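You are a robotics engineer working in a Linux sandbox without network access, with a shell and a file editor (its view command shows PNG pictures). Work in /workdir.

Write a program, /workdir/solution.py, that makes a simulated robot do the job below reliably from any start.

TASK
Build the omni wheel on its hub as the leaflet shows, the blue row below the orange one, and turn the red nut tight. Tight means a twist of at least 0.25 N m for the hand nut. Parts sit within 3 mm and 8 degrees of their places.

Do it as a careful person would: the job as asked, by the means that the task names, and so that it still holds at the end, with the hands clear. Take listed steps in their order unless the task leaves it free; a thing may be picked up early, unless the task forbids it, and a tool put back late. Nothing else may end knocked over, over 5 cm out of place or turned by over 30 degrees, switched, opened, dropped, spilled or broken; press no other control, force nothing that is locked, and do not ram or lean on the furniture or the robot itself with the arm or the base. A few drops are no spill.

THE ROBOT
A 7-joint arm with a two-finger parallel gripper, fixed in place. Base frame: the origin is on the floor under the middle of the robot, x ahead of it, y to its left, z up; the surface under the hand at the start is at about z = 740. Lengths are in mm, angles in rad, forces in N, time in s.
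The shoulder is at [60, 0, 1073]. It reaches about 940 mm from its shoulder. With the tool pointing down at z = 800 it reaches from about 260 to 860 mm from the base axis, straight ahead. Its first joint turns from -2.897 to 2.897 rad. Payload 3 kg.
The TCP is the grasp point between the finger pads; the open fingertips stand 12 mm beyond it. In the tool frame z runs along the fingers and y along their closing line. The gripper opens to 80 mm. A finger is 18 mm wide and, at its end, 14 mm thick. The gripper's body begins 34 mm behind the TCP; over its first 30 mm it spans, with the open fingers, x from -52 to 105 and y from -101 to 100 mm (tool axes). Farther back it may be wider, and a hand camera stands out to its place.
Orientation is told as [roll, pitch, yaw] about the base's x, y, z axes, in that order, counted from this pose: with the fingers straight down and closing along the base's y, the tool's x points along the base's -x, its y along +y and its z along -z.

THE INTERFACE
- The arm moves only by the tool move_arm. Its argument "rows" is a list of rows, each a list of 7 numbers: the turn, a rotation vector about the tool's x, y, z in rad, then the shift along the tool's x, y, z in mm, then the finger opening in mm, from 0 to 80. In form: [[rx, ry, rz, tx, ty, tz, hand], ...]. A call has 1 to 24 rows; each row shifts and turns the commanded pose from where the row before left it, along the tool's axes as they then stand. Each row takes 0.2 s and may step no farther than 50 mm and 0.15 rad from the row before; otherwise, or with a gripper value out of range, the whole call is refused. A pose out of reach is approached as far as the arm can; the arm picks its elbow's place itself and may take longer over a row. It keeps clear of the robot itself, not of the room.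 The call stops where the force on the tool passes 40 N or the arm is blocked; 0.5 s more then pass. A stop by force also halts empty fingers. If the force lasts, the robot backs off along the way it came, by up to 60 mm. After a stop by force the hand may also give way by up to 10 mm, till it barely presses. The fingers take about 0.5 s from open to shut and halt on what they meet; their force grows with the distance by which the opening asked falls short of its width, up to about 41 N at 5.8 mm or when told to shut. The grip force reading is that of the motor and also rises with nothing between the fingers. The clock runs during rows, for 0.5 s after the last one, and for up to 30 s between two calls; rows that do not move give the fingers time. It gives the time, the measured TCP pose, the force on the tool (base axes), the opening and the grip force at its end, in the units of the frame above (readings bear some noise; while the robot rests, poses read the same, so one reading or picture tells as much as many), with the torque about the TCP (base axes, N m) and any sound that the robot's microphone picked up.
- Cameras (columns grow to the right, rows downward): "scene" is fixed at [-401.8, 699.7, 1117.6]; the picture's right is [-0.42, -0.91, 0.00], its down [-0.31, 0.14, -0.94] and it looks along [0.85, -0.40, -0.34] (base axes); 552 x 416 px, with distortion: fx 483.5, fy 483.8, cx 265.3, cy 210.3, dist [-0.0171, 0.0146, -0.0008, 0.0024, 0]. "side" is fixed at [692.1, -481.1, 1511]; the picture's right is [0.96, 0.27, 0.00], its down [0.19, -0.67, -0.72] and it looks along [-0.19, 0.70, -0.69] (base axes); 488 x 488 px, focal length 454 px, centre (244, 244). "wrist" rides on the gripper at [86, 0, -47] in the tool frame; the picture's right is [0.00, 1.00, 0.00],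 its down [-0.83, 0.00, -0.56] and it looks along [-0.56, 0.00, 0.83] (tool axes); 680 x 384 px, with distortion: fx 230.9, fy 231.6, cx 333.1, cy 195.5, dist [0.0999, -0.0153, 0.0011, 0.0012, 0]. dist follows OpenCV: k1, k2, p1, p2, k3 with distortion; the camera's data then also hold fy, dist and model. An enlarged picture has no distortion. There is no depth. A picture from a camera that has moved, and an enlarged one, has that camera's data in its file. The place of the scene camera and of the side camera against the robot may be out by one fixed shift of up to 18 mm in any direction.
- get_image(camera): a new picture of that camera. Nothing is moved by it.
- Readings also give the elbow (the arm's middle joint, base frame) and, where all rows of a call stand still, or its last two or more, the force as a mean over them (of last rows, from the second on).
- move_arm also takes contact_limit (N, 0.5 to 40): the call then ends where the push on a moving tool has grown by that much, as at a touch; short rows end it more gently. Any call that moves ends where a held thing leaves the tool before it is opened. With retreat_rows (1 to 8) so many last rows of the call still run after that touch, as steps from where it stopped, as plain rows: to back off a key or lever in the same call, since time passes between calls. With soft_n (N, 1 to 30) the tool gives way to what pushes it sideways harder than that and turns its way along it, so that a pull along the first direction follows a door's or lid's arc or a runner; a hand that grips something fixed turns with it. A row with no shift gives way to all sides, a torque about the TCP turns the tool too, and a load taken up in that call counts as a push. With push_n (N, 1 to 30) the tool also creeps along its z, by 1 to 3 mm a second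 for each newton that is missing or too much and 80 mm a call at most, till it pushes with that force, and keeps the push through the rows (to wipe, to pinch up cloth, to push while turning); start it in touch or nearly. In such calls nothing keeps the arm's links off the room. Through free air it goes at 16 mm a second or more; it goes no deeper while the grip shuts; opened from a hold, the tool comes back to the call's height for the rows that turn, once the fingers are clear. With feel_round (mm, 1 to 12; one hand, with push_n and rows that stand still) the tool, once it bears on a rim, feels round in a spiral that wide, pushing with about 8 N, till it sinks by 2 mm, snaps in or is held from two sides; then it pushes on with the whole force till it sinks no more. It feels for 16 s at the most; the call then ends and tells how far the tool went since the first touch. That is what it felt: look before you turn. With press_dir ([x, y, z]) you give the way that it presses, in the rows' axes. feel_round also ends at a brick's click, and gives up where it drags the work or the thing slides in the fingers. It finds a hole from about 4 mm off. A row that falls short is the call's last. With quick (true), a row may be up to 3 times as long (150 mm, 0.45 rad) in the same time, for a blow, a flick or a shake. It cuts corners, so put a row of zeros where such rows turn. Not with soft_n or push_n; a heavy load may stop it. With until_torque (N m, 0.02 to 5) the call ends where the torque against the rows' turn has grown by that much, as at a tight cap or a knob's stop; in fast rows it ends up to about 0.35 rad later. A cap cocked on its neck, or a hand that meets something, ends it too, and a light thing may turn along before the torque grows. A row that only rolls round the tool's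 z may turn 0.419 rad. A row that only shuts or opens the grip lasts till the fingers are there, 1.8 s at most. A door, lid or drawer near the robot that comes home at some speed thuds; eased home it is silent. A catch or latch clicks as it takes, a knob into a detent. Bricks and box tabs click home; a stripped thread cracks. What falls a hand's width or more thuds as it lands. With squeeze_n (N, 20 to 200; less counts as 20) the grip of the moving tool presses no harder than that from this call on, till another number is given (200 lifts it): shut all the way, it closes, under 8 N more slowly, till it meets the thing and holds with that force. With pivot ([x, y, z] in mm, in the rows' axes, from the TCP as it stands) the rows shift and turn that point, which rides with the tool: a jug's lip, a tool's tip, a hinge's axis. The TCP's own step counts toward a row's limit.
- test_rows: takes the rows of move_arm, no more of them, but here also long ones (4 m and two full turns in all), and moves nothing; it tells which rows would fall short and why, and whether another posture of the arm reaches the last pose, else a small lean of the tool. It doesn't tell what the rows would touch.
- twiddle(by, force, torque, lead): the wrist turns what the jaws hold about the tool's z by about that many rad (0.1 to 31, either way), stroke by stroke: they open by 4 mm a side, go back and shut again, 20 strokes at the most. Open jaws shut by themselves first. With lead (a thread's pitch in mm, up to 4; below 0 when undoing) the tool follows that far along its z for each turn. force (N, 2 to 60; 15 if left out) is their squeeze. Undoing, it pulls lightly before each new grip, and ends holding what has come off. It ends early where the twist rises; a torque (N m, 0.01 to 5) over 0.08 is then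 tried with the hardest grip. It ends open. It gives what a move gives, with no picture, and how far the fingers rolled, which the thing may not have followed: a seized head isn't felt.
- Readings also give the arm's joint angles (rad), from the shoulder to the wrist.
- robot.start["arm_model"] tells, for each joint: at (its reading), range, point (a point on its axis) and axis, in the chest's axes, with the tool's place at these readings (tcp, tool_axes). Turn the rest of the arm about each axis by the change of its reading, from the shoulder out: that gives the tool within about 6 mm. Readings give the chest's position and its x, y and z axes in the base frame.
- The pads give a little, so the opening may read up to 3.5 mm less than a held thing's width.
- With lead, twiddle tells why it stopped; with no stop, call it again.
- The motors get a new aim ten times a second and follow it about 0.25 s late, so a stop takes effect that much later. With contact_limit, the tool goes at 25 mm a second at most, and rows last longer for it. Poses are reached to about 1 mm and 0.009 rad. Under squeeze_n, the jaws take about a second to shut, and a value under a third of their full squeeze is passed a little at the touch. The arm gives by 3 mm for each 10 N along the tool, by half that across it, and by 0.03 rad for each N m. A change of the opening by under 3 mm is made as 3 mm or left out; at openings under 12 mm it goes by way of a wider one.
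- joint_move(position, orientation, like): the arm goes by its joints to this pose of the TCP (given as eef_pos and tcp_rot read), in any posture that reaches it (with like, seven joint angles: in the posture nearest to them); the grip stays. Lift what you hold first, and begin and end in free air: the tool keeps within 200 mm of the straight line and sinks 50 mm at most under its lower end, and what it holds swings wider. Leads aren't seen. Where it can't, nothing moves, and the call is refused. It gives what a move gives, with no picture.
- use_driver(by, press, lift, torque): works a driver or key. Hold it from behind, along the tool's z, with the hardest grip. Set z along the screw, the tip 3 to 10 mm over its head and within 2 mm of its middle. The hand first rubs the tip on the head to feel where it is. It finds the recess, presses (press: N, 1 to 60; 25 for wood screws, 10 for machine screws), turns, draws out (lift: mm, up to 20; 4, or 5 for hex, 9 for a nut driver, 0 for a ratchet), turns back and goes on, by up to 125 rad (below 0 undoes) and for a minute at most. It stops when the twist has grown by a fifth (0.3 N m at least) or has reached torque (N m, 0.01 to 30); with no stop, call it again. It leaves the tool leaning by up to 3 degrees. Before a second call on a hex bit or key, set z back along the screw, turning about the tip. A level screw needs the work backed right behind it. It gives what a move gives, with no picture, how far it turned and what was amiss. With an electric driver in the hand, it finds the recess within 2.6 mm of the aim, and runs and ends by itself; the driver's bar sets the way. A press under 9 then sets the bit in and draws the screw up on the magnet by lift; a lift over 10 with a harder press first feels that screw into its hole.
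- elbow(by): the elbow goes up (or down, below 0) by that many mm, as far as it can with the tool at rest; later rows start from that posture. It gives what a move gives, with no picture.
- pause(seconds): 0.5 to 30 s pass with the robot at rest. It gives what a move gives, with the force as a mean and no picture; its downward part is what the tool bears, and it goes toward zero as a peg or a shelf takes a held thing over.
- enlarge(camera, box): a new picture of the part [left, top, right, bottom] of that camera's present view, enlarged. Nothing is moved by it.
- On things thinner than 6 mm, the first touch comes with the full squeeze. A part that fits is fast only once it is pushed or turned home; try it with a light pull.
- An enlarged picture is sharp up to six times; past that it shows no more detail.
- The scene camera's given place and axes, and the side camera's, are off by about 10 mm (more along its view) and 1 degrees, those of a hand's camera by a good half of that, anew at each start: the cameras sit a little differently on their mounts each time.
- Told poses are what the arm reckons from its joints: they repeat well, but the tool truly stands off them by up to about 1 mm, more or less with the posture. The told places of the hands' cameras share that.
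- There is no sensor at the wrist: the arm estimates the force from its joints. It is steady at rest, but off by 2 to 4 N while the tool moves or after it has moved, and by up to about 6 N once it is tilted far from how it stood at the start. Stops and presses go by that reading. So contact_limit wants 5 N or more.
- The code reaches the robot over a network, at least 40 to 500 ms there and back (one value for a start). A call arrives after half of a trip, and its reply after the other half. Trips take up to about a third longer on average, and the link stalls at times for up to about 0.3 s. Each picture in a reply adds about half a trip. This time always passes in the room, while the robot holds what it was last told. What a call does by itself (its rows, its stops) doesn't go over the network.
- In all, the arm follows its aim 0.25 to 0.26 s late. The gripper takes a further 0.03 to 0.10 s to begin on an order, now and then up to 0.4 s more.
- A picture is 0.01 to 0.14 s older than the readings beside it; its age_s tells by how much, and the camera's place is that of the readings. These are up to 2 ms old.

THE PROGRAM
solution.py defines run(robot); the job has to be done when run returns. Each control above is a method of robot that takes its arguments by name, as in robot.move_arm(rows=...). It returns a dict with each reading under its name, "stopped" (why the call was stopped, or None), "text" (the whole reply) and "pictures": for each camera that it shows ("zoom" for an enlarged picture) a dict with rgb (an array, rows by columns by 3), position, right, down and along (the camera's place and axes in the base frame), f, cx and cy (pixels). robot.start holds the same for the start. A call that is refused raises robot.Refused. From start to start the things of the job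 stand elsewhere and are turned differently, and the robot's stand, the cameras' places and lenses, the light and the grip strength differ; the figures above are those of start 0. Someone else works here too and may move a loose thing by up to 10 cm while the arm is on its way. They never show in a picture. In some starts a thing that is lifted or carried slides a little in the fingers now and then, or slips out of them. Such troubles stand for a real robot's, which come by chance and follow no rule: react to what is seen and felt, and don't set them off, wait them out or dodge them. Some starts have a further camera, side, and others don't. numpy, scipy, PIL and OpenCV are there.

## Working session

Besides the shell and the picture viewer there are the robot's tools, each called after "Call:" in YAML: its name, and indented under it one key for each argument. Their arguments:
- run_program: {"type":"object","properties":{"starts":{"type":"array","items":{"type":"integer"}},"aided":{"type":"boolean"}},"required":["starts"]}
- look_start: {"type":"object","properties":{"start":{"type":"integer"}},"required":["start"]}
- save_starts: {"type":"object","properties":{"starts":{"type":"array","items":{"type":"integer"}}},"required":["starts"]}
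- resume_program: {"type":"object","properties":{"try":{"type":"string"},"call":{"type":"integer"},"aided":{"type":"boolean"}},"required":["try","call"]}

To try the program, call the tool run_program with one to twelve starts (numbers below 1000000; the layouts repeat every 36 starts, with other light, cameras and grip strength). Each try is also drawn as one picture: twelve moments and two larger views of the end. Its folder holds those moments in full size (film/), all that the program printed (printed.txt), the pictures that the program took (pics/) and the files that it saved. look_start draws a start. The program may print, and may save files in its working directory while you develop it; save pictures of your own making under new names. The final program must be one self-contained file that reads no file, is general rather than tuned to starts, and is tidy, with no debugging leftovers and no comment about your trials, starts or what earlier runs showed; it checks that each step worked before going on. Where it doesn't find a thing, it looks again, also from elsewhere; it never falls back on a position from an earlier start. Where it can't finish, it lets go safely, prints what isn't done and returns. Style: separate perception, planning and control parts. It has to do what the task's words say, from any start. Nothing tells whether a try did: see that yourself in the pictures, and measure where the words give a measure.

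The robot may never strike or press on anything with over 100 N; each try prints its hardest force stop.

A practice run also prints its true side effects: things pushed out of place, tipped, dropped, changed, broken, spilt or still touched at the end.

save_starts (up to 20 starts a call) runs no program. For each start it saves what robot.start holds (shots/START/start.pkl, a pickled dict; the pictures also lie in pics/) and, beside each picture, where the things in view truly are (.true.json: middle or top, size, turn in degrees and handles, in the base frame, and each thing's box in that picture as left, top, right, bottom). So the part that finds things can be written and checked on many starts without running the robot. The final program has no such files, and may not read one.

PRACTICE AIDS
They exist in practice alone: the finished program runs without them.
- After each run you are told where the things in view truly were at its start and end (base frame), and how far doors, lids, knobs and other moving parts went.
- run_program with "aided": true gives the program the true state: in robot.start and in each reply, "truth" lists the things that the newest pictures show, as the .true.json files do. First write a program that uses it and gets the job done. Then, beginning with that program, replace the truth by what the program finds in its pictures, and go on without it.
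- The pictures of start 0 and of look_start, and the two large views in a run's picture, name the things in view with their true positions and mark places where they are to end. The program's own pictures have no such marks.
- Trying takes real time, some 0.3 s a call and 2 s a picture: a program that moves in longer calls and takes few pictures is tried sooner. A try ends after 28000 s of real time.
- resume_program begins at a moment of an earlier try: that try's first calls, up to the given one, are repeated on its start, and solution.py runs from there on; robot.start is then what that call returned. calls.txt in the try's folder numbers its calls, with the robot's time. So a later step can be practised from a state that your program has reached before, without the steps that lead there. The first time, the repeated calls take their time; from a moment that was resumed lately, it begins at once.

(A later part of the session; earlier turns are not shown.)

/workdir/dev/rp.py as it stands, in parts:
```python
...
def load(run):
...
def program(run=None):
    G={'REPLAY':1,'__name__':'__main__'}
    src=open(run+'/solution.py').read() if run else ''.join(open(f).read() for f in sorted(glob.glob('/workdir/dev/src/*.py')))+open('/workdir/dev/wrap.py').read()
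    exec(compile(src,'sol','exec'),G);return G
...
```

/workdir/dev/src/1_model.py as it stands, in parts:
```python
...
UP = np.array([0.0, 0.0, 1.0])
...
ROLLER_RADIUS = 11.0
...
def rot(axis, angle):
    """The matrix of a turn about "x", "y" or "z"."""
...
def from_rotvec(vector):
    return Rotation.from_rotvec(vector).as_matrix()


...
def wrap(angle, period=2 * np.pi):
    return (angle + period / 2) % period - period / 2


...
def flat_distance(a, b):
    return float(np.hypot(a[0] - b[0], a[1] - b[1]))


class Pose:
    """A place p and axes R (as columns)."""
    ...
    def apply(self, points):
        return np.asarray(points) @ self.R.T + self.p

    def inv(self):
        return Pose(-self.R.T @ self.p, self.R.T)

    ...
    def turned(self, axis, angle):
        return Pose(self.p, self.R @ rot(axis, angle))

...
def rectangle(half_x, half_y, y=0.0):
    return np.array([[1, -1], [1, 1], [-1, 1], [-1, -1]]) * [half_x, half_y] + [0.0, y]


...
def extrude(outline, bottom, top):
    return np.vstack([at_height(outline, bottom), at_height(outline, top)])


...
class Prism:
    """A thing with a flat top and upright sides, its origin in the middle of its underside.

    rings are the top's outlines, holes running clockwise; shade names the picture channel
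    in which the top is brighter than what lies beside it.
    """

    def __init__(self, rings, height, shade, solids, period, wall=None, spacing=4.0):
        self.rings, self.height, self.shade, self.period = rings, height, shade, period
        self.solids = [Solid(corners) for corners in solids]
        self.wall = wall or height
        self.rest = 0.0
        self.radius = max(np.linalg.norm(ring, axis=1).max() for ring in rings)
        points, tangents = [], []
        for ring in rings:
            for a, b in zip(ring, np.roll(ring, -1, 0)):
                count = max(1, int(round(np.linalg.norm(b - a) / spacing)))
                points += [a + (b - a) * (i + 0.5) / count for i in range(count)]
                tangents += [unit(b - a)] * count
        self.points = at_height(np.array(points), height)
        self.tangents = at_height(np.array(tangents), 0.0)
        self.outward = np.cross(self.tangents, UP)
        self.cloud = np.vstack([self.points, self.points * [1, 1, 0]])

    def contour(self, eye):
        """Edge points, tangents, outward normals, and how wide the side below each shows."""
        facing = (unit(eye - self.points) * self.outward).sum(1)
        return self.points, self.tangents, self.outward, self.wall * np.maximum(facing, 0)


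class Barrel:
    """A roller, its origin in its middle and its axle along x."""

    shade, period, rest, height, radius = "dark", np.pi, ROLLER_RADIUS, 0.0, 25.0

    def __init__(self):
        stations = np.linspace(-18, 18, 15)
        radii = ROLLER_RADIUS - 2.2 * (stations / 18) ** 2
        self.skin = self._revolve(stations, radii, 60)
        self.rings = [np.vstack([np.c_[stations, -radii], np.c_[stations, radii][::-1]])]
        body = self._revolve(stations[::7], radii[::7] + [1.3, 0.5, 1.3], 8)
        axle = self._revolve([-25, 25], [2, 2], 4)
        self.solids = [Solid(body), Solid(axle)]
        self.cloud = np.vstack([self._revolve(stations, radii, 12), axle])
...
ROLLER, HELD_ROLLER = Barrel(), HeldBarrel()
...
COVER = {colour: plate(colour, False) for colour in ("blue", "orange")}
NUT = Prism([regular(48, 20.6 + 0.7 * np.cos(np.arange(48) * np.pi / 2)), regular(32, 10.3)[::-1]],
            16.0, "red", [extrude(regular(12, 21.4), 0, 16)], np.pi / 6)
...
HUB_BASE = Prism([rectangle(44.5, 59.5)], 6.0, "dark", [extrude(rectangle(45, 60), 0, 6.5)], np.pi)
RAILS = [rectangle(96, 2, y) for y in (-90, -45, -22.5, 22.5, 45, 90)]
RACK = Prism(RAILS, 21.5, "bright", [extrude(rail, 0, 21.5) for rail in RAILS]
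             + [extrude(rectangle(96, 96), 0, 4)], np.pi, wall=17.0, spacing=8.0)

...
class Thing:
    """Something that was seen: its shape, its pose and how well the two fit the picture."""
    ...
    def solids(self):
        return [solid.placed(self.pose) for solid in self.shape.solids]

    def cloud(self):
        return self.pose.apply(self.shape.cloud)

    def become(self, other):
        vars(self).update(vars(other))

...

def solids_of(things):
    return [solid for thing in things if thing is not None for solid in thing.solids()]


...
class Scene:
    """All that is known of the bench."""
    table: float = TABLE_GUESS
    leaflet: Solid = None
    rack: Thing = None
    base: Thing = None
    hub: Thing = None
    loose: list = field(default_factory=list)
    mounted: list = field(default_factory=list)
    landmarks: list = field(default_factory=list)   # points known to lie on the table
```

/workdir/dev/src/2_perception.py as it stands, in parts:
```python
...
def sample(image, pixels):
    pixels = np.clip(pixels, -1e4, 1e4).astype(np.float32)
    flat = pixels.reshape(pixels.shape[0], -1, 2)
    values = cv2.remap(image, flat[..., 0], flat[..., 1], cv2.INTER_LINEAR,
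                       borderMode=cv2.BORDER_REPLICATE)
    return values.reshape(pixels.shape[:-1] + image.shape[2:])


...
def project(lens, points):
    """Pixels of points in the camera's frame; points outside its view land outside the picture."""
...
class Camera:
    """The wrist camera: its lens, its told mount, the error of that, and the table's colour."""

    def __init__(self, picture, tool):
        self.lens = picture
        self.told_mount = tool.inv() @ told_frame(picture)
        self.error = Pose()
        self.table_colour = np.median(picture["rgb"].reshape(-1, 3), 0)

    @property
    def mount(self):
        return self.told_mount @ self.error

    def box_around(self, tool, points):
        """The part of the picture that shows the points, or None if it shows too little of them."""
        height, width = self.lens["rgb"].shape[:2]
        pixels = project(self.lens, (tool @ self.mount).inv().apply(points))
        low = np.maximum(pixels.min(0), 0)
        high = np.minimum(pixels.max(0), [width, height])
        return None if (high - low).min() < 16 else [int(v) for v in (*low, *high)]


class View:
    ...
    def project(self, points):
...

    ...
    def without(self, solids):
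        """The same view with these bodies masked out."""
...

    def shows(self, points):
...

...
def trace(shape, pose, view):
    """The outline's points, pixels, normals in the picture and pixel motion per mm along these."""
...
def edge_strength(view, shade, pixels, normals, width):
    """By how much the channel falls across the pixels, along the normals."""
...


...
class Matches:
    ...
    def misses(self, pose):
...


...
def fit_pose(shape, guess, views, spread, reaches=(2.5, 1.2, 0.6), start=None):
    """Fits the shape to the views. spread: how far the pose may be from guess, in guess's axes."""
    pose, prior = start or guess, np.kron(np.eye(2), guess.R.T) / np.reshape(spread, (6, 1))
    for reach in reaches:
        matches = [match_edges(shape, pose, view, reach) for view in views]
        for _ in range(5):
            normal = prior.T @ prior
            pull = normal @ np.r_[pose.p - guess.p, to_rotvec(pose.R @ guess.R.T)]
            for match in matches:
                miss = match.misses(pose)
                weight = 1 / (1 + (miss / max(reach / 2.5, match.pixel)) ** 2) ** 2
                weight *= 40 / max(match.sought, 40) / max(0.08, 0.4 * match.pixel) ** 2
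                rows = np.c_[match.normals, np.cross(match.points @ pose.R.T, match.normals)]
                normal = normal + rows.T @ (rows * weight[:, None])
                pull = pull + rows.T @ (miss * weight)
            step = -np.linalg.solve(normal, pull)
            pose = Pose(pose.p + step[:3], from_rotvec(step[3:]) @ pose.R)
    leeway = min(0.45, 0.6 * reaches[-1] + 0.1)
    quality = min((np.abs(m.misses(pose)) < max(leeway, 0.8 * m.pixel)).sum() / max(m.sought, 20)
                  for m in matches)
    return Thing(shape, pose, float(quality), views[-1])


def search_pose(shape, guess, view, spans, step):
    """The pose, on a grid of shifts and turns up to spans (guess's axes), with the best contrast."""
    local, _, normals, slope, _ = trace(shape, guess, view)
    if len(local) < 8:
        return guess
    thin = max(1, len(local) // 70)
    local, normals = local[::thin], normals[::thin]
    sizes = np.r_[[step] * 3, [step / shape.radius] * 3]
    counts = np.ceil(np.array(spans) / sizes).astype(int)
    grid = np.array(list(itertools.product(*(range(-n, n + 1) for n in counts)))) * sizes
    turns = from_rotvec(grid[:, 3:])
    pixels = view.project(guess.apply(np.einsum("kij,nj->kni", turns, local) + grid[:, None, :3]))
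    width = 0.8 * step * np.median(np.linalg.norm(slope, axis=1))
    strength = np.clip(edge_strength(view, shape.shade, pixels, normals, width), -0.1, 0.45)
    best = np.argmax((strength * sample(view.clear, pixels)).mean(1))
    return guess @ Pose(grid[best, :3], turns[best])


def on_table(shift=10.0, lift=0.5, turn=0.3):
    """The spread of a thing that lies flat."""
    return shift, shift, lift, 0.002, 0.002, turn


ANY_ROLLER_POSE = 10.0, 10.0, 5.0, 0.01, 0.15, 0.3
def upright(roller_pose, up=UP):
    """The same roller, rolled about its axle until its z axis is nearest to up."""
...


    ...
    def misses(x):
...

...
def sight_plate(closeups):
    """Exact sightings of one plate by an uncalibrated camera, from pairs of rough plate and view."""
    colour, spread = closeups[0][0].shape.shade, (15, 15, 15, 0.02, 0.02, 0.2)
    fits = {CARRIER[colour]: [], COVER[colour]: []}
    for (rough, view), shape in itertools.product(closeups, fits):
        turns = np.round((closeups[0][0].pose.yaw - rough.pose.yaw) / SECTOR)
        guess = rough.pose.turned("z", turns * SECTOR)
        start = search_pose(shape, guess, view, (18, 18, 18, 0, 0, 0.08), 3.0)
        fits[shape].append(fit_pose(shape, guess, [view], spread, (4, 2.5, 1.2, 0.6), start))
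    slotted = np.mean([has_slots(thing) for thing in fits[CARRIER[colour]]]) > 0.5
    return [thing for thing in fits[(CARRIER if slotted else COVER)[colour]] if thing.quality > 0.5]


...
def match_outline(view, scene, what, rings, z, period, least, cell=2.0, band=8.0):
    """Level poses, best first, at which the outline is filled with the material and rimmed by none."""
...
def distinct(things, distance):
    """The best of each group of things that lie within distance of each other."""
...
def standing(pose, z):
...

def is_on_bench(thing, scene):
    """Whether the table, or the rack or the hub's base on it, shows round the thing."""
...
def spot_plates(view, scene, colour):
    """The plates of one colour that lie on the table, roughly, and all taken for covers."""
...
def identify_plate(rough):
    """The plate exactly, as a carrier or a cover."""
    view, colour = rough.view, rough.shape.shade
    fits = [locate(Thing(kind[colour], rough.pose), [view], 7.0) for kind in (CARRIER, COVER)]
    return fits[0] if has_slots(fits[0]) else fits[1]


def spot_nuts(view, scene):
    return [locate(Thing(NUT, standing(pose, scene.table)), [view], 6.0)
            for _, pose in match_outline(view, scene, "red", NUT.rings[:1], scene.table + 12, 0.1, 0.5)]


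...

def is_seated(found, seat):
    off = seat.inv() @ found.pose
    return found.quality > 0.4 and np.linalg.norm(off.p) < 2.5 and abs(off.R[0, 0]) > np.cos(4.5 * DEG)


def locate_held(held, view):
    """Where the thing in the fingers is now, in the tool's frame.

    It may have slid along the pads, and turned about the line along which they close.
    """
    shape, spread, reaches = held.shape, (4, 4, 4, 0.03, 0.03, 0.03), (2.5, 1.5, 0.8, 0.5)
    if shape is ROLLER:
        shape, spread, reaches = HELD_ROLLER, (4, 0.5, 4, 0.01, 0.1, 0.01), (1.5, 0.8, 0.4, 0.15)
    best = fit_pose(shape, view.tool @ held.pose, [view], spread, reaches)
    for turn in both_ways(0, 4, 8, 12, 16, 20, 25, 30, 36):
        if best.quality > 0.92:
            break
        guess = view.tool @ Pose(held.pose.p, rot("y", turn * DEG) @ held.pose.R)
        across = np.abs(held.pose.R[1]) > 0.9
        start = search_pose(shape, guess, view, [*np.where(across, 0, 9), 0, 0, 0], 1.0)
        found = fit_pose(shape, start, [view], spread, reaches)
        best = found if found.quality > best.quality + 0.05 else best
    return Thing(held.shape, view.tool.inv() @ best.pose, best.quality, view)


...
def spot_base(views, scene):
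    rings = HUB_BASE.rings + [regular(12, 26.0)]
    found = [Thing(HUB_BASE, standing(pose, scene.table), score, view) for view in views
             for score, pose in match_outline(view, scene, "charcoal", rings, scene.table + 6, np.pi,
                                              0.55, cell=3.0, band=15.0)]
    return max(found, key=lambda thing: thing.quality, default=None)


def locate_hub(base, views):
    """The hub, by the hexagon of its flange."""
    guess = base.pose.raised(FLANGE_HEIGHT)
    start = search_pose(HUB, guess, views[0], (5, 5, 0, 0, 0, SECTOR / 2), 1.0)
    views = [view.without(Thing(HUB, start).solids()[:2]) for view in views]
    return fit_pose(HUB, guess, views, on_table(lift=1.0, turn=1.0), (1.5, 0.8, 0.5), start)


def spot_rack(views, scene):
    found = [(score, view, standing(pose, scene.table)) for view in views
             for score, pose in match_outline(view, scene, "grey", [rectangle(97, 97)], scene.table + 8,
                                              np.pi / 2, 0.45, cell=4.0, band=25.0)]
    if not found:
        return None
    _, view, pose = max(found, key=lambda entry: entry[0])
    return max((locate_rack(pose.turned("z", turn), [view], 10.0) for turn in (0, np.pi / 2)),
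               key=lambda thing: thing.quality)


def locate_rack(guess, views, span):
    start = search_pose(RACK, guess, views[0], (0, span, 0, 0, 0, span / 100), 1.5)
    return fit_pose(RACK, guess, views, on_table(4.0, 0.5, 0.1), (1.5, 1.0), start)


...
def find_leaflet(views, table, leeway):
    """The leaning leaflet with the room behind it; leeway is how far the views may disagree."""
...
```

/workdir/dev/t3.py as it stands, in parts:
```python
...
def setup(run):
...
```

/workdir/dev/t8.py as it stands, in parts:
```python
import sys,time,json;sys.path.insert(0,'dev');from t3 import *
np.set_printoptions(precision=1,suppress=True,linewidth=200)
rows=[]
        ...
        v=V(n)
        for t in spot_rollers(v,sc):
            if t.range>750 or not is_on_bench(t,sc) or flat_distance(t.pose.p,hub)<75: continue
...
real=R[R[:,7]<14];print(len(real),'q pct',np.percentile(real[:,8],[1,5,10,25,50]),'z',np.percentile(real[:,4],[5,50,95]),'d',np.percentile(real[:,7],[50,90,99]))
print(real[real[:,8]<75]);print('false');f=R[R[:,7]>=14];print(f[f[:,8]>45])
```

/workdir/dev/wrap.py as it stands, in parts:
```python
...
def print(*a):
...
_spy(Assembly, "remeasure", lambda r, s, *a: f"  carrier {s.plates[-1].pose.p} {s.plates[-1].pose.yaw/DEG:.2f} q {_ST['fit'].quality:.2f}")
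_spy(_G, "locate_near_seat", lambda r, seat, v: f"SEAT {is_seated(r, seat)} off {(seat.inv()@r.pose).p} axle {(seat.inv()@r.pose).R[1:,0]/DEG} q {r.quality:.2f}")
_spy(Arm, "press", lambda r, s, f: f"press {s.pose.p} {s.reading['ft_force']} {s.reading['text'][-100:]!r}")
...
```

View /workdir/dev/m.png

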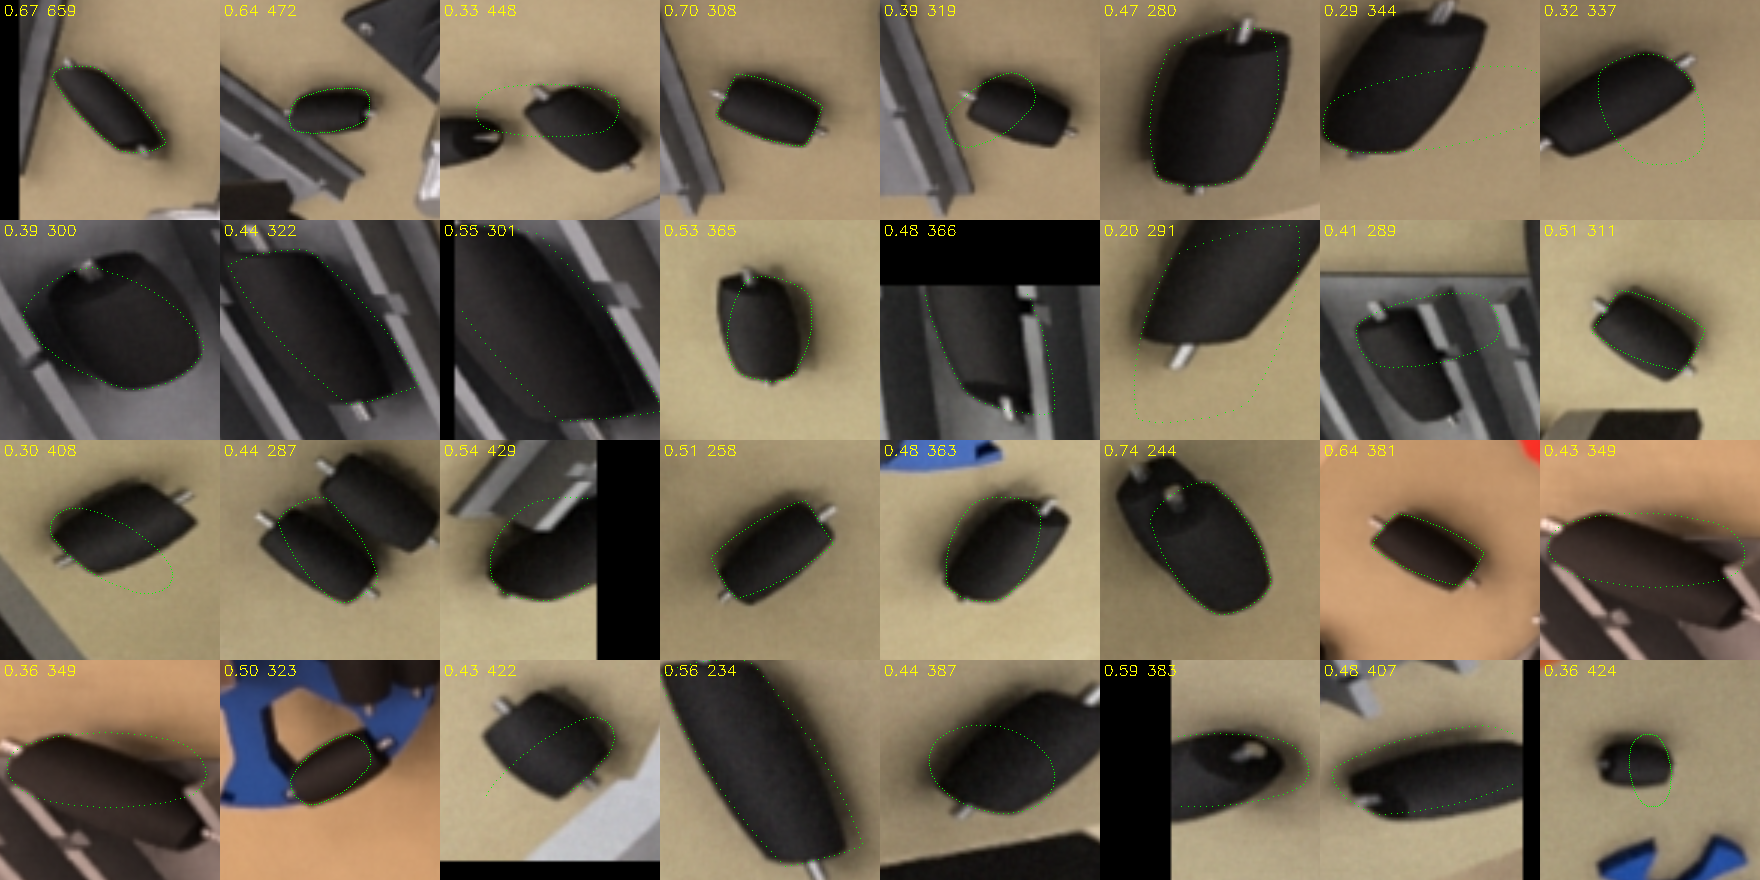

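```bash
cd /workdir && python - <<'EOF'
import sys,re;sys.path.insert(0,'dev');from ed import *
sub(M,[("""        self.rest = 0.0
""","""        self.rest, self.least_seen = 0.0, 20
"""),
("""    shade, period, rest, height, radius = "dark", np.pi, ROLLER_RADIUS, 0.0, 25.0
""","""    shade, period, rest, height, radius = "dark", np.pi, ROLLER_RADIUS, 0.0, 25.0
    least_seen = 60
"""),
("""    in which the top is brighter than what lies beside it.
""","""    in which the top is brighter than what lies beside it. rest is the origin's height over what
    the thing lies on, and least_seen the number of outline points that a good fit needs.
"""),
("""RAILS = [rectangle(96, 2, y) for y in (-90, -45, -22.5, 22.5, 45, 90)]
""","""RAIL_PLACES, RACK_FLOOR = (-90, -45, -22.5, 22.5, 45, 90), 4.0
RAILS = [rectangle(96, 2, y) for y in RAIL_PLACES]
"""),
("extrude(rectangle(96, 96), 0, 4)]","extrude(rectangle(96, 96), 0, RACK_FLOOR)]"),
("""    @property
    def range(self):""","""    def is_under(self, point):
        \"\"\"Whether the point lies over the box that bounds the thing.\"\"\"
        return bool((np.abs(self.pose.inv().apply(point)) < self.shape.cloud.max(0))[:2].all())

    @property
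    def range(self):"""),
("""def solids_of(things):""","""def best_of(things):
    return max(things, key=lambda thing: thing.quality, default=None)


def solids_of(things):"""),
("""    landmarks: list = field(default_factory=list)   # points known to lie on the table""",
"""    landmarks: list = field(default_factory=list)   # points known to lie on the table

    def floor(self, point):
        \"\"\"The height of the table, or of the rack or the hub's base on it, under the point.\"\"\"
        for fixture, height in ((self.rack, RACK_FLOOR), (self.base, HUB_BASE.height)):
            if fixture is not None and fixture.is_under(point):
                return self.table + height
        return self.table""")])
sub(P,[("""    quality = min((np.abs(m.misses(pose)) < max(leeway, 0.8 * m.pixel)).sum() / max(m.sought, 20)
                  for m in matches)
""","""    quality = min((np.abs(match.misses(pose)) < max(leeway, 0.8 * match.pixel)).sum()
                  / max(match.sought, shape.least_seen) for match in matches)
"""),
(("def search_pose(shape, guess","def on_table("),'''def search_pose(shape, guess, view, spans, step):
    """The shape where it has the best contrast, on a grid of shifts and turns in guess's axes."""
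    local, _, normals, slope, _ = trace(shape, guess, view)
    if len(local) < 8:
        return Thing(shape, guess)
    thin = max(1, len(local) // (30 if shape is ROLLER else 70))
    share = min(1.0, len(local) / shape.least_seen)
    local, normals = local[::thin], normals[::thin]
    sizes = np.r_[[step] * 3, [step / shape.radius] * 3]
    counts = np.ceil(np.array(spans) / sizes).astype(int)
    grid = np.mgrid[tuple(slice(-n, n + 1) for n in counts)].reshape(6, -1).T * sizes
    turns = from_rotvec(grid[:, 3:])
    pixels = view.project(guess.apply(local @ turns.transpose(0, 2, 1) + grid[:, None, :3]))
    width = 0.8 * step * np.median(np.linalg.norm(slope, axis=1))
    strength = np.clip(edge_strength(view, shape.shade, pixels, normals, width), -0.1, 0.45)
    contrast = (strength * sample(view.clear, pixels)).mean(1) * share
    best = np.argmax(contrast)
    return Thing(shape, guess @ Pose(grid[best, :3], turns[best]), float(contrast[best]), view)


'''),
("(18, 18, 18, 0, 0, 0.08), 3.0)","(18, 18, 18, 0, 0, 0.08), 3.0).pose"),
("SECTOR / 2), 1.0)","SECTOR / 2), 1.0).pose"),
("span / 100), 1.5)","span / 100), 1.5).pose"),
("0, 0, 0], 1.0)\n        found = fit_pose(shape, start,","0, 0, 0], 1.0).pose\n        found = fit_pose(shape, start,"),
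(("def spot_nuts(view, scene):","def is_seated("),'''def locate_flat(thing, views, span=0.0):
    """A plate's or nut's exact pose. It is taken to lie flat unless the views show otherwise."""
    shape, guess = thing.shape, thing.pose
    spans = span, span, 0, 0, 0, span / shape.radius
    start = search_pose(shape, guess, views[0], spans, 1.5).pose
    found = fit_pose(shape, guess, views, on_table(lift=0.5 * len(views)), start=start)
    if found.quality < 0.6:
        tilted = fit_pose(shape, guess, views, (10, 10, 8, 0.1, 0.1, 0.3), (5, 3, 2, 1, 0.6), start)
        found = tilted if tilted.quality > found.quality + 0.2 else found
    return found


def spot_nuts(view, scene):
    matches = match_outline(view, scene, "red", NUT.rings[:1], scene.table + 12, 0.1, 0.5)
    return [locate_flat(Thing(NUT, standing(pose, scene.floor(pose.p))), [view], 6.0)
            for _, pose in matches]


def seek_roller(view, centres, span, tilts=(0.0,)):
    """The two likeliest rough poses of a roller within span of one of the centres."""
    guesses = [Pose(centre, rot("z", yaw) @ rot("y", tilt))
               for centre in centres for yaw in np.arange(12) * np.pi / 12 for tilt in tilts]
    found = [search_pose(ROLLER, guess, view, (span, span, 0, 0, 0, 0), 2.0) for guess in guesses]
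    return [thing.pose for thing in sorted(found, key=lambda thing: -thing.quality)[:2]]


def behind_rails(view, scene, point):
    """The view without those rails of the rack that stand between the eye and the point."""
    if scene.rack is None or flat_distance(point, scene.rack.pose.p) > 160:
        return view
    near, far = scene.rack.pose.inv().apply([view.eye, point])[:, 1]
    return view.without(rail for rail, y in zip(scene.rack.solids(), RAIL_PLACES)
                        if (near - y) * (far - y) < 0 and abs(far - y) < 45)


def locate_roller(guess, views, scene):
    """A roller's exact pose. It is taken to lie on the floor unless the views show otherwise."""
    views = [behind_rails(view, scene, guess.p) for view in views]
    best = fit_pose(ROLLER, upright(guess), views, ANY_ROLLER_POSE, (4, 2.5, 1.2, 0.6))
    sight = best.pose.p - views[-1].eye
    drop = scene.floor(best.pose.p) + ROLLER.rest - best.pose.p[2]
    if abs(drop) < 12:
        level = Pose.level(*(best.pose.p + sight * drop / sight[2]), best.pose.yaw)
        lying = fit_pose(ROLLER, level, views, (10, 10, 0.1, 0.01, 0.01, 0.3))
        best = lying if lying.quality > best.quality - 0.12 else best
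    return replace(best, pose=upright(best.pose))


def spot_rollers(view, scene, farthest):
    found = []
    for _, pose in match_outline(view, scene, "black", ROLLER.rings, scene.table + 12, np.pi, 0.3,
                                 cell=3.0, band=6.0):
        rough = Thing(ROLLER, standing(pose, scene.floor(pose.p) + ROLLER.rest), view=view)
        if rough.range < farthest + 20 and is_on_bench(rough, scene):
            guesses = seek_roller(behind_rails(view, scene, pose.p), [rough.pose.p], 14.0)
            found.append(best_of(locate_roller(guess, [view], scene) for guess in guesses))
    in_rack = scene.rack.is_under if scene.rack else lambda point: False
    return distinct([thing for thing in found
                     if thing.quality > (0.6 if in_rack(thing.pose.p) else 0.74)], 15)


def locate(thing, views, scene):
    if thing.shape is ROLLER:
        return locate_roller(thing.pose, views, scene)
    return locate_flat(thing, views)


def facing(view, scene, point):
    """The view without those parts of the wheel that may hide, or be taken for, a thing at point."""
    if scene.hub is None:
        return view
    above = [thing for thing in scene.mounted if thing.shape is ROLLER
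             or thing.pose.p[2] > point[2]]
    hub = scene.hub.solids()
    return view.without(solids_of(above) + (hub if point[2] < scene.hub.pose.p[2] else hub[:2]))


def update_scene(scene, view, farthest=400.0):
    """Enters the loose things that the view shows, and strikes out those that are gone."""
    low = facing(view, scene, scene.table * UP)
    seen = spot_rollers(low, scene, farthest) + spot_nuts(low, scene)
    seen += [identify_plate(rough) for colour in COVER for rough in spot_plates(low, scene, colour)
             if rough.range < farthest]
    seen = [thing for thing in seen if thing.range < farthest and thing.quality > 0.55
            and is_on_bench(thing, scene)]
    for known in list(scene.loose):
        twins = [thing for thing in seen if thing.shape.shade == known.shape.shade
                 and flat_distance(thing.pose.p, known.pose.p) < max(16, 0.6 * known.shape.radius)]
        seen = [thing for thing in seen if thing not in twins]
        distance = np.linalg.norm(known.pose.p - view.eye)
        if twins and (distance < 300 or distance < known.range):
            known.become(twins[0])
        elif not twins and distance < 330:
            open_view = low if known.pose.p[2] < scene.table + 30 else facing(view, scene, known.pose.p)
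            if open_view.shows(known.cloud()).mean() > 0.6:
                again = locate(known, [open_view], scene)
                if again.quality < 0.5 or np.linalg.norm(again.pose.p - known.pose.p) > 12:
                    scene.loose.remove(known)
                else:
                    known.become(again)
    scene.loose += seen


def locate_in_seat(seat, view):
    found = fit_pose(ROLLER, seat, [view], ANY_ROLLER_POSE)
    return replace(found, pose=upright(found.pose))


'''),
("fits = [locate(Thing(kind[colour], rough.pose), [view], 7.0)","fits = [locate_flat(Thing(kind[colour], rough.pose), [view], 7.0)"),
("    return max(found, key=lambda thing: thing.quality, default=None)\n","    return best_of(found)\n"),
("""    return max((locate_rack(pose.turned("z", turn), [view], 10.0) for turn in (0, np.pi / 2)),
               key=lambda thing: thing.quality)""","""    return best_of(locate_rack(pose.turned("z", turn), [view], 10.0) for turn in (0, np.pi / 2))"""),
])
s=open('dev/wrap.py').read().replace('"locate_near_seat"','"locate_in_seat"');open('dev/wrap.py','w').write(s)
EOF
sed -i 's/for t in spot_rollers(v,sc):/for t in spot_rollers(v,sc,750 if n<20 else 400):/; s/np.set_printoptions(precision=1,/np.set_printoptions(threshold=9999,precision=1,/; s/print(real\[real\[:,8\]<75\]);/print(real[real[:,8]<80]);print("high",real[real[:,4]>753][:,[0,1,2,3,4,5,6,8]].round().tolist()[:30]);/' dev/t8.py; time python dev/t8.py
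```

```text
382 q pct [69.6 83.3 86.7 91.1 94.4] z [747.7 751.8 755.8] d [ 1.5  6.7 11.1]
[[   0.     4.   602.6  150.1  755.8    0.1  527.1    0.6   70.    90. ]
 [   0.    30.   602.5  149.9  755.8    0.3  308.6    0.5   62.2   90. ]
 [   0.    46.   602.   150.5  755.8    0.5  310.2    0.5   67.8   90. ]
 [   0.   213.   602.3  150.3  755.8    0.6  350.6    0.4   66.7   90. ]
 [   0.   289.   699.8  275.4  756.2   13.3  424.5   11.    74.6   67. ]
 [   0.   310.   704.7  284.5  751.8    0.6  433.3    0.9   78.3   55. ]
 [   2.     2.   530.8  224.9  755.4    0.2  621.1   11.1   73.3   90. ]
 [   2.     8.   490.2  150.8  751.4    0.2  626.8    9.7   76.3   76. ]
 [   2.   206.   467.8  238.5  755.4    0.   393.5    7.5   71.7   43. ]
 [   2.   473.   253.1  504.6  765.5    5.1  231.2    3.6   76.7   90. ]
 [   2.   507.   253.7  505.4  765.1    6.2  235.6    4.4   78.9   90. ]
 [  11.    11.   503.9 -216.1  757.1    0.   372.3    2.1   76.1   90. ]
 [  11.   161.   503.4 -216.5  757.1    0.2  344.3    2.7   69.6   90. ]
 [  11.   302.   503.3 -216.6  757.1    0.1  345.7    2.7   69.6   90. ]
 [  16.    43.   359.1  -48.7  748.8    7.5  287.8    2.7   79.7   69. ]]
high [[0.0, 4.0, 603.0, 150.0, 756.0, 0.0, 527.0, 70.0], [0.0, 6.0, 602.0, 150.0, 756.0, 0.0, 504.0, 82.0], [0.0, 8.0, 600.0, 149.0, 756.0, 1.0, 643.0, 87.0], [0.0, 30.0, 603.0, 150.0, 756.0, 0.0, 309.0, 62.0], [0.0, 46.0, 602.0, 150.0, 756.0, 0.0, 310.0, 68.0], [0.0, 180.0, 602.0, 150.0, 756.0, 1.0, 303.0, 93.0], [0.0, 213.0, 602.0, 150.0, 756.0, 1.0, 351.0, 67.0], [0.0, 289.0, 601.0, 150.0, 756.0, 1.0, 300.0, 88.0], [0.0, 289.0, 700.0, 275.0, 756.0, 13.0, 424.0, 75.0], [2.0, 2.0, 531.0, 225.0, 755.0, 0.0, 621.0, 73.0], [2.0, 4.0, 532.0, 219.0, 755.0, 0.0, 494.0, 100.0], [2.0, 4.0, 690.0, 280.0, 755.0, 0.0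, 575.0, 87.0], [2.0, 6.0, 687.0, 279.0, 755.0, 0.0, 601.0, 86.0], [2.0, 6.0, 527.0, 218.0, 755.0, 0.0, 521.0, 83.0], [2.0, 184.0, 535.0, 217.0, 755.0, 0.0, 296.0, 89.0], [2.0, 206.0, 468.0, 239.0, 755.0, 0.0, 393.0, 72.0], [2.0, 282.0, 690.0, 273.0, 755.0, 1.0, 321.0, 91.0], [2.0, 282.0, 530.0, 212.0, 755.0, 0.0, 251.0, 88.0], [2.0, 429.0, 251.0, 499.0, 767.0, 6.0, 236.0, 97.0], [2.0, 442.0, 251.0, 500.0, 767.0, 12.0, 217.0, 88.0], [2.0, 459.0, 249.0, 497.0, 763.0, 13.0, 252.0, 84.0], [2.0, 473.0, 253.0, 505.0, 766.0, 5.0, 231.0, 77.0], [2.0, 507.0, 254.0, 505.0, 765.0, 6.0, 236.0, 79.0], [2.0, 520.0, 255.0, 503.0, 767.0, 4.0, 218.0, 88.0], [2.0, 537.0, 256.0, 505.0, 764.0, 4.0, 248.0, 86.0], [11.0, 2.0, 436.0, -241.0, 753.0, 0.0, 480.0, 100.0], [11.0, 2.0, 627.0, -120.0, 753.0, 0.0, 564.0, 99.0], [11.0, 2.0, 706.0, -447.0, 753.0, 0.0, 637.0, 98.0], [11.0, 2.0, 431.0, -354.0, 753.0, 0.0, 495.0, 98.0], [11.0, 2.0, 506.0, -219.0, 757.0, 0.0, 496.0, 97.0]]
false
[[  0.  349.  586.8 165.7 778.7   8.  271.7  21.9  65.6  62. ]
 [  2.    6.  516.5 519.2 751.4   0.1 707.3  14.4  95.6  90. ]
 [  2.    8.  770.5  95.6 751.4   0.5 720.7  14.5  94.4  90. ]
 [  2.  282.  766.5 316.3 762.    3.9 383.2  19.2  75.6  90. ]
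 [ 11.  247.  665.1  84.2 753.1   0.1 280.   68.9  92.2  90. ]
 [ 11.  302.  670.9  83.4 748.5   5.2 351.6  71.9  98.9  90. ]
 [ 11.  344.  671.7  83.5 747.9   4.7 342.   72.5  95.6  90. ]
 [ 11.  374.  664.4  84.5 753.1   0.5 265.   68.8  96.7  90. ]
 [ 11.  405.  666.6  84.6 753.1   0.1 276.8  70.1  93.3  90. ]]
real	2m17.788s
user	2m19.027s
sys	0m1.181s
```

```bash
cd /workdir && python - <<'EOF'
import sys,re;sys.path.insert(0,'dev');from ed import *
sub(P,[("""        best = lying if lying.quality > best.quality - 0.12 else best
""","""        if drop > 0 or lying.quality > best.quality - 0.12:
            best = replace(lying, quality=max(lying.quality, best.quality))
""")])
EOF
cat > dev/t10.py <<'EOF'
import sys,time,json,cProfile,pstats;sys.path.insert(0,'dev');from t3 import *
run='runs/013_start0';V,log,pics,tb=setup(run);start,rec,_=load(run)
sc=Scene(table=tb);wide=[r['pictures']['wrist']['n'] for n,k,r in rec if n=='get_image']
sc.leaflet=find_leaflet([V(n) for n in wide[:6]],tb,4.0);sc.base=spot_base([V(n) for n in wide[:6]],sc);sc.rack=spot_rack([V(n) for n in wide[:6]],sc)
vs=[V(n) for n in wide[7:15]]
p=cProfile.Profile();p.enable()
for v in vs: update_scene(sc,v)
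p.disable();pstats.Stats(p).sort_stats('cumtime').print_stats(22)
EOF
python dev/t10.py | cut -c1-130 | grep -v "^$"; python -c "import cv2;print(cv2.getNumThreads())"
```

```text
         5942988 function calls (5907349 primitive calls) in 11.583 seconds
   Ordered by: cumulative time
   List reduced from 282 to 22 due to restriction <22>
   ncalls  tottime  percall  cumtime  percall filename:lineno(function)
        8    0.001    0.000   11.590    1.449 sol:817(update_scene)
        8    0.006    0.001   10.109    1.264 sol:788(spot_rollers)
      572    0.004    0.000    5.942    0.010 sol:1984(new)
      572    0.418    0.001    5.936    0.010 sol:519(fit_pose)
      288    0.010    0.000    5.909    0.021 sol:774(locate_roller)
41116/5477    0.014    0.000    5.871    0.001 {built-in method builtins.max}
      143    0.000    0.000    5.869    0.041 sol:312(best_of)
      429    0.001    0.000    5.867    0.014 sol:795(<genexpr>)
     1734    0.297    0.000    3.932    0.002 sol:542(search_pose)
     3748    0.296    0.000    3.797    0.001 sol:460(trace)
      143    0.015    0.000    3.768    0.026 sol:757(seek_roller)
     2014    0.302    0.000    3.095    0.002 sol:494(match_edges)
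    16934    0.035    0.000    2.042    0.000 sol:416(project)
     3651    0.354    0.000    1.854    0.001 sol:227(contour)
    17062    1.082    0.000    1.698    0.000 sol:361(project)
       32    0.094    0.003    1.337    0.042 sol:661(match_outline)
    10070    0.254    0.000    0.969    0.000 sol:56(to_rotvec)
      464    0.820    0.002    0.820    0.002 {filter2D}
       16    0.000    0.000    0.762    0.048 sol:724(spot_plates)
    15232    0.075    0.000    0.712    0.000 sol:348(sample)
2
```

```bash
cd /workdir && cat > dev/t11.py <<'EOF'
import sys,time,json;sys.path.insert(0,'dev');from t3 import *
np.set_printoptions(precision=2,suppress=True,linewidth=200,threshold=9999)
rows=[]
for s in (0,2,11):
    run=f'runs/013_start{s}';V,log,pics,tb=setup(run);start,rec,_=load(run)
    sc=Scene(table=tb);wide=[r['pictures']['wrist']['n'] for n,k,r in rec if n=='get_image']
    sc.leaflet=find_leaflet([V(n) for n in wide[:6]],tb,4.0);sc.base=spot_base([V(n) for n in wide[:6]],sc);sc.rack=spot_rack([V(n) for n in wide[:6]],sc)
    for n in wide[:9]+wide[9::5]:
        view=V(n);far=750 if n<20 else 400
        for score, pose in match_outline(view, sc, "black", ROLLER.rings, sc.table + 12, np.pi, 0.3,cell=3.0, band=6.0):
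            rough = Thing(ROLLER, standing(pose, sc.floor(pose.p) + ROLLER.rest), view=view)
            if rough.range < far + 20 and is_on_bench(rough, sc):
                v=behind_rails(view, sc, pose.p)
                f=sorted([search_pose(ROLLER,Pose(rough.pose.p,rot('z',y)),v,(14,14,0,0,0,0),2.) for y in np.arange(12)*np.pi/12],key=lambda t:-t.quality)[:2]
                q=[locate_roller(g.pose,[view],sc).quality for g in f]
                rows.append((score,f[0].quality,q[0],q[1],sc.rack.is_under(pose.p),sc.base.is_under(pose.p)))
R=np.array(rows);ok=np.maximum(R[:,2],R[:,3])>np.where(R[:,4],.6,.74)
print(len(R),ok.sum())
for name,m in (('real table',ok&(R[:,4]==0)),('real rack',ok&(R[:,4]==1)),('false',~ok)):
    print(name,m.sum(),'score',np.percentile(R[m,0],[0,2,10,50,90,98]),'contrast',np.percentile(R[m,1],[0,2,10,50,90,98]))
print('second better',(R[ok,3]>R[ok,2]+.1).sum(),'false in rack',(~ok&(R[:,4]==1)).sum(),'base',(~ok&(R[:,5]==1)).sum())
EOF
time python dev/t11.py
```

```text
1055 472
real table 424 score [0.31 0.35 0.41 0.61 0.89 0.94] contrast [0.15 0.21 0.25 0.36 0.42 0.43]
real rack 48 score [0.32 0.33 0.39 0.56 0.82 0.87] contrast [0.15 0.17 0.2  0.27 0.32 0.35]
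false 583 score [0.3  0.32 0.36 0.47 0.66 0.81] contrast [0.   0.07 0.12 0.17 0.23 0.28]
second better 14 false in rack 82 base 200
real	1m17.291s
user	1m18.159s
sys	0m1.005s
```

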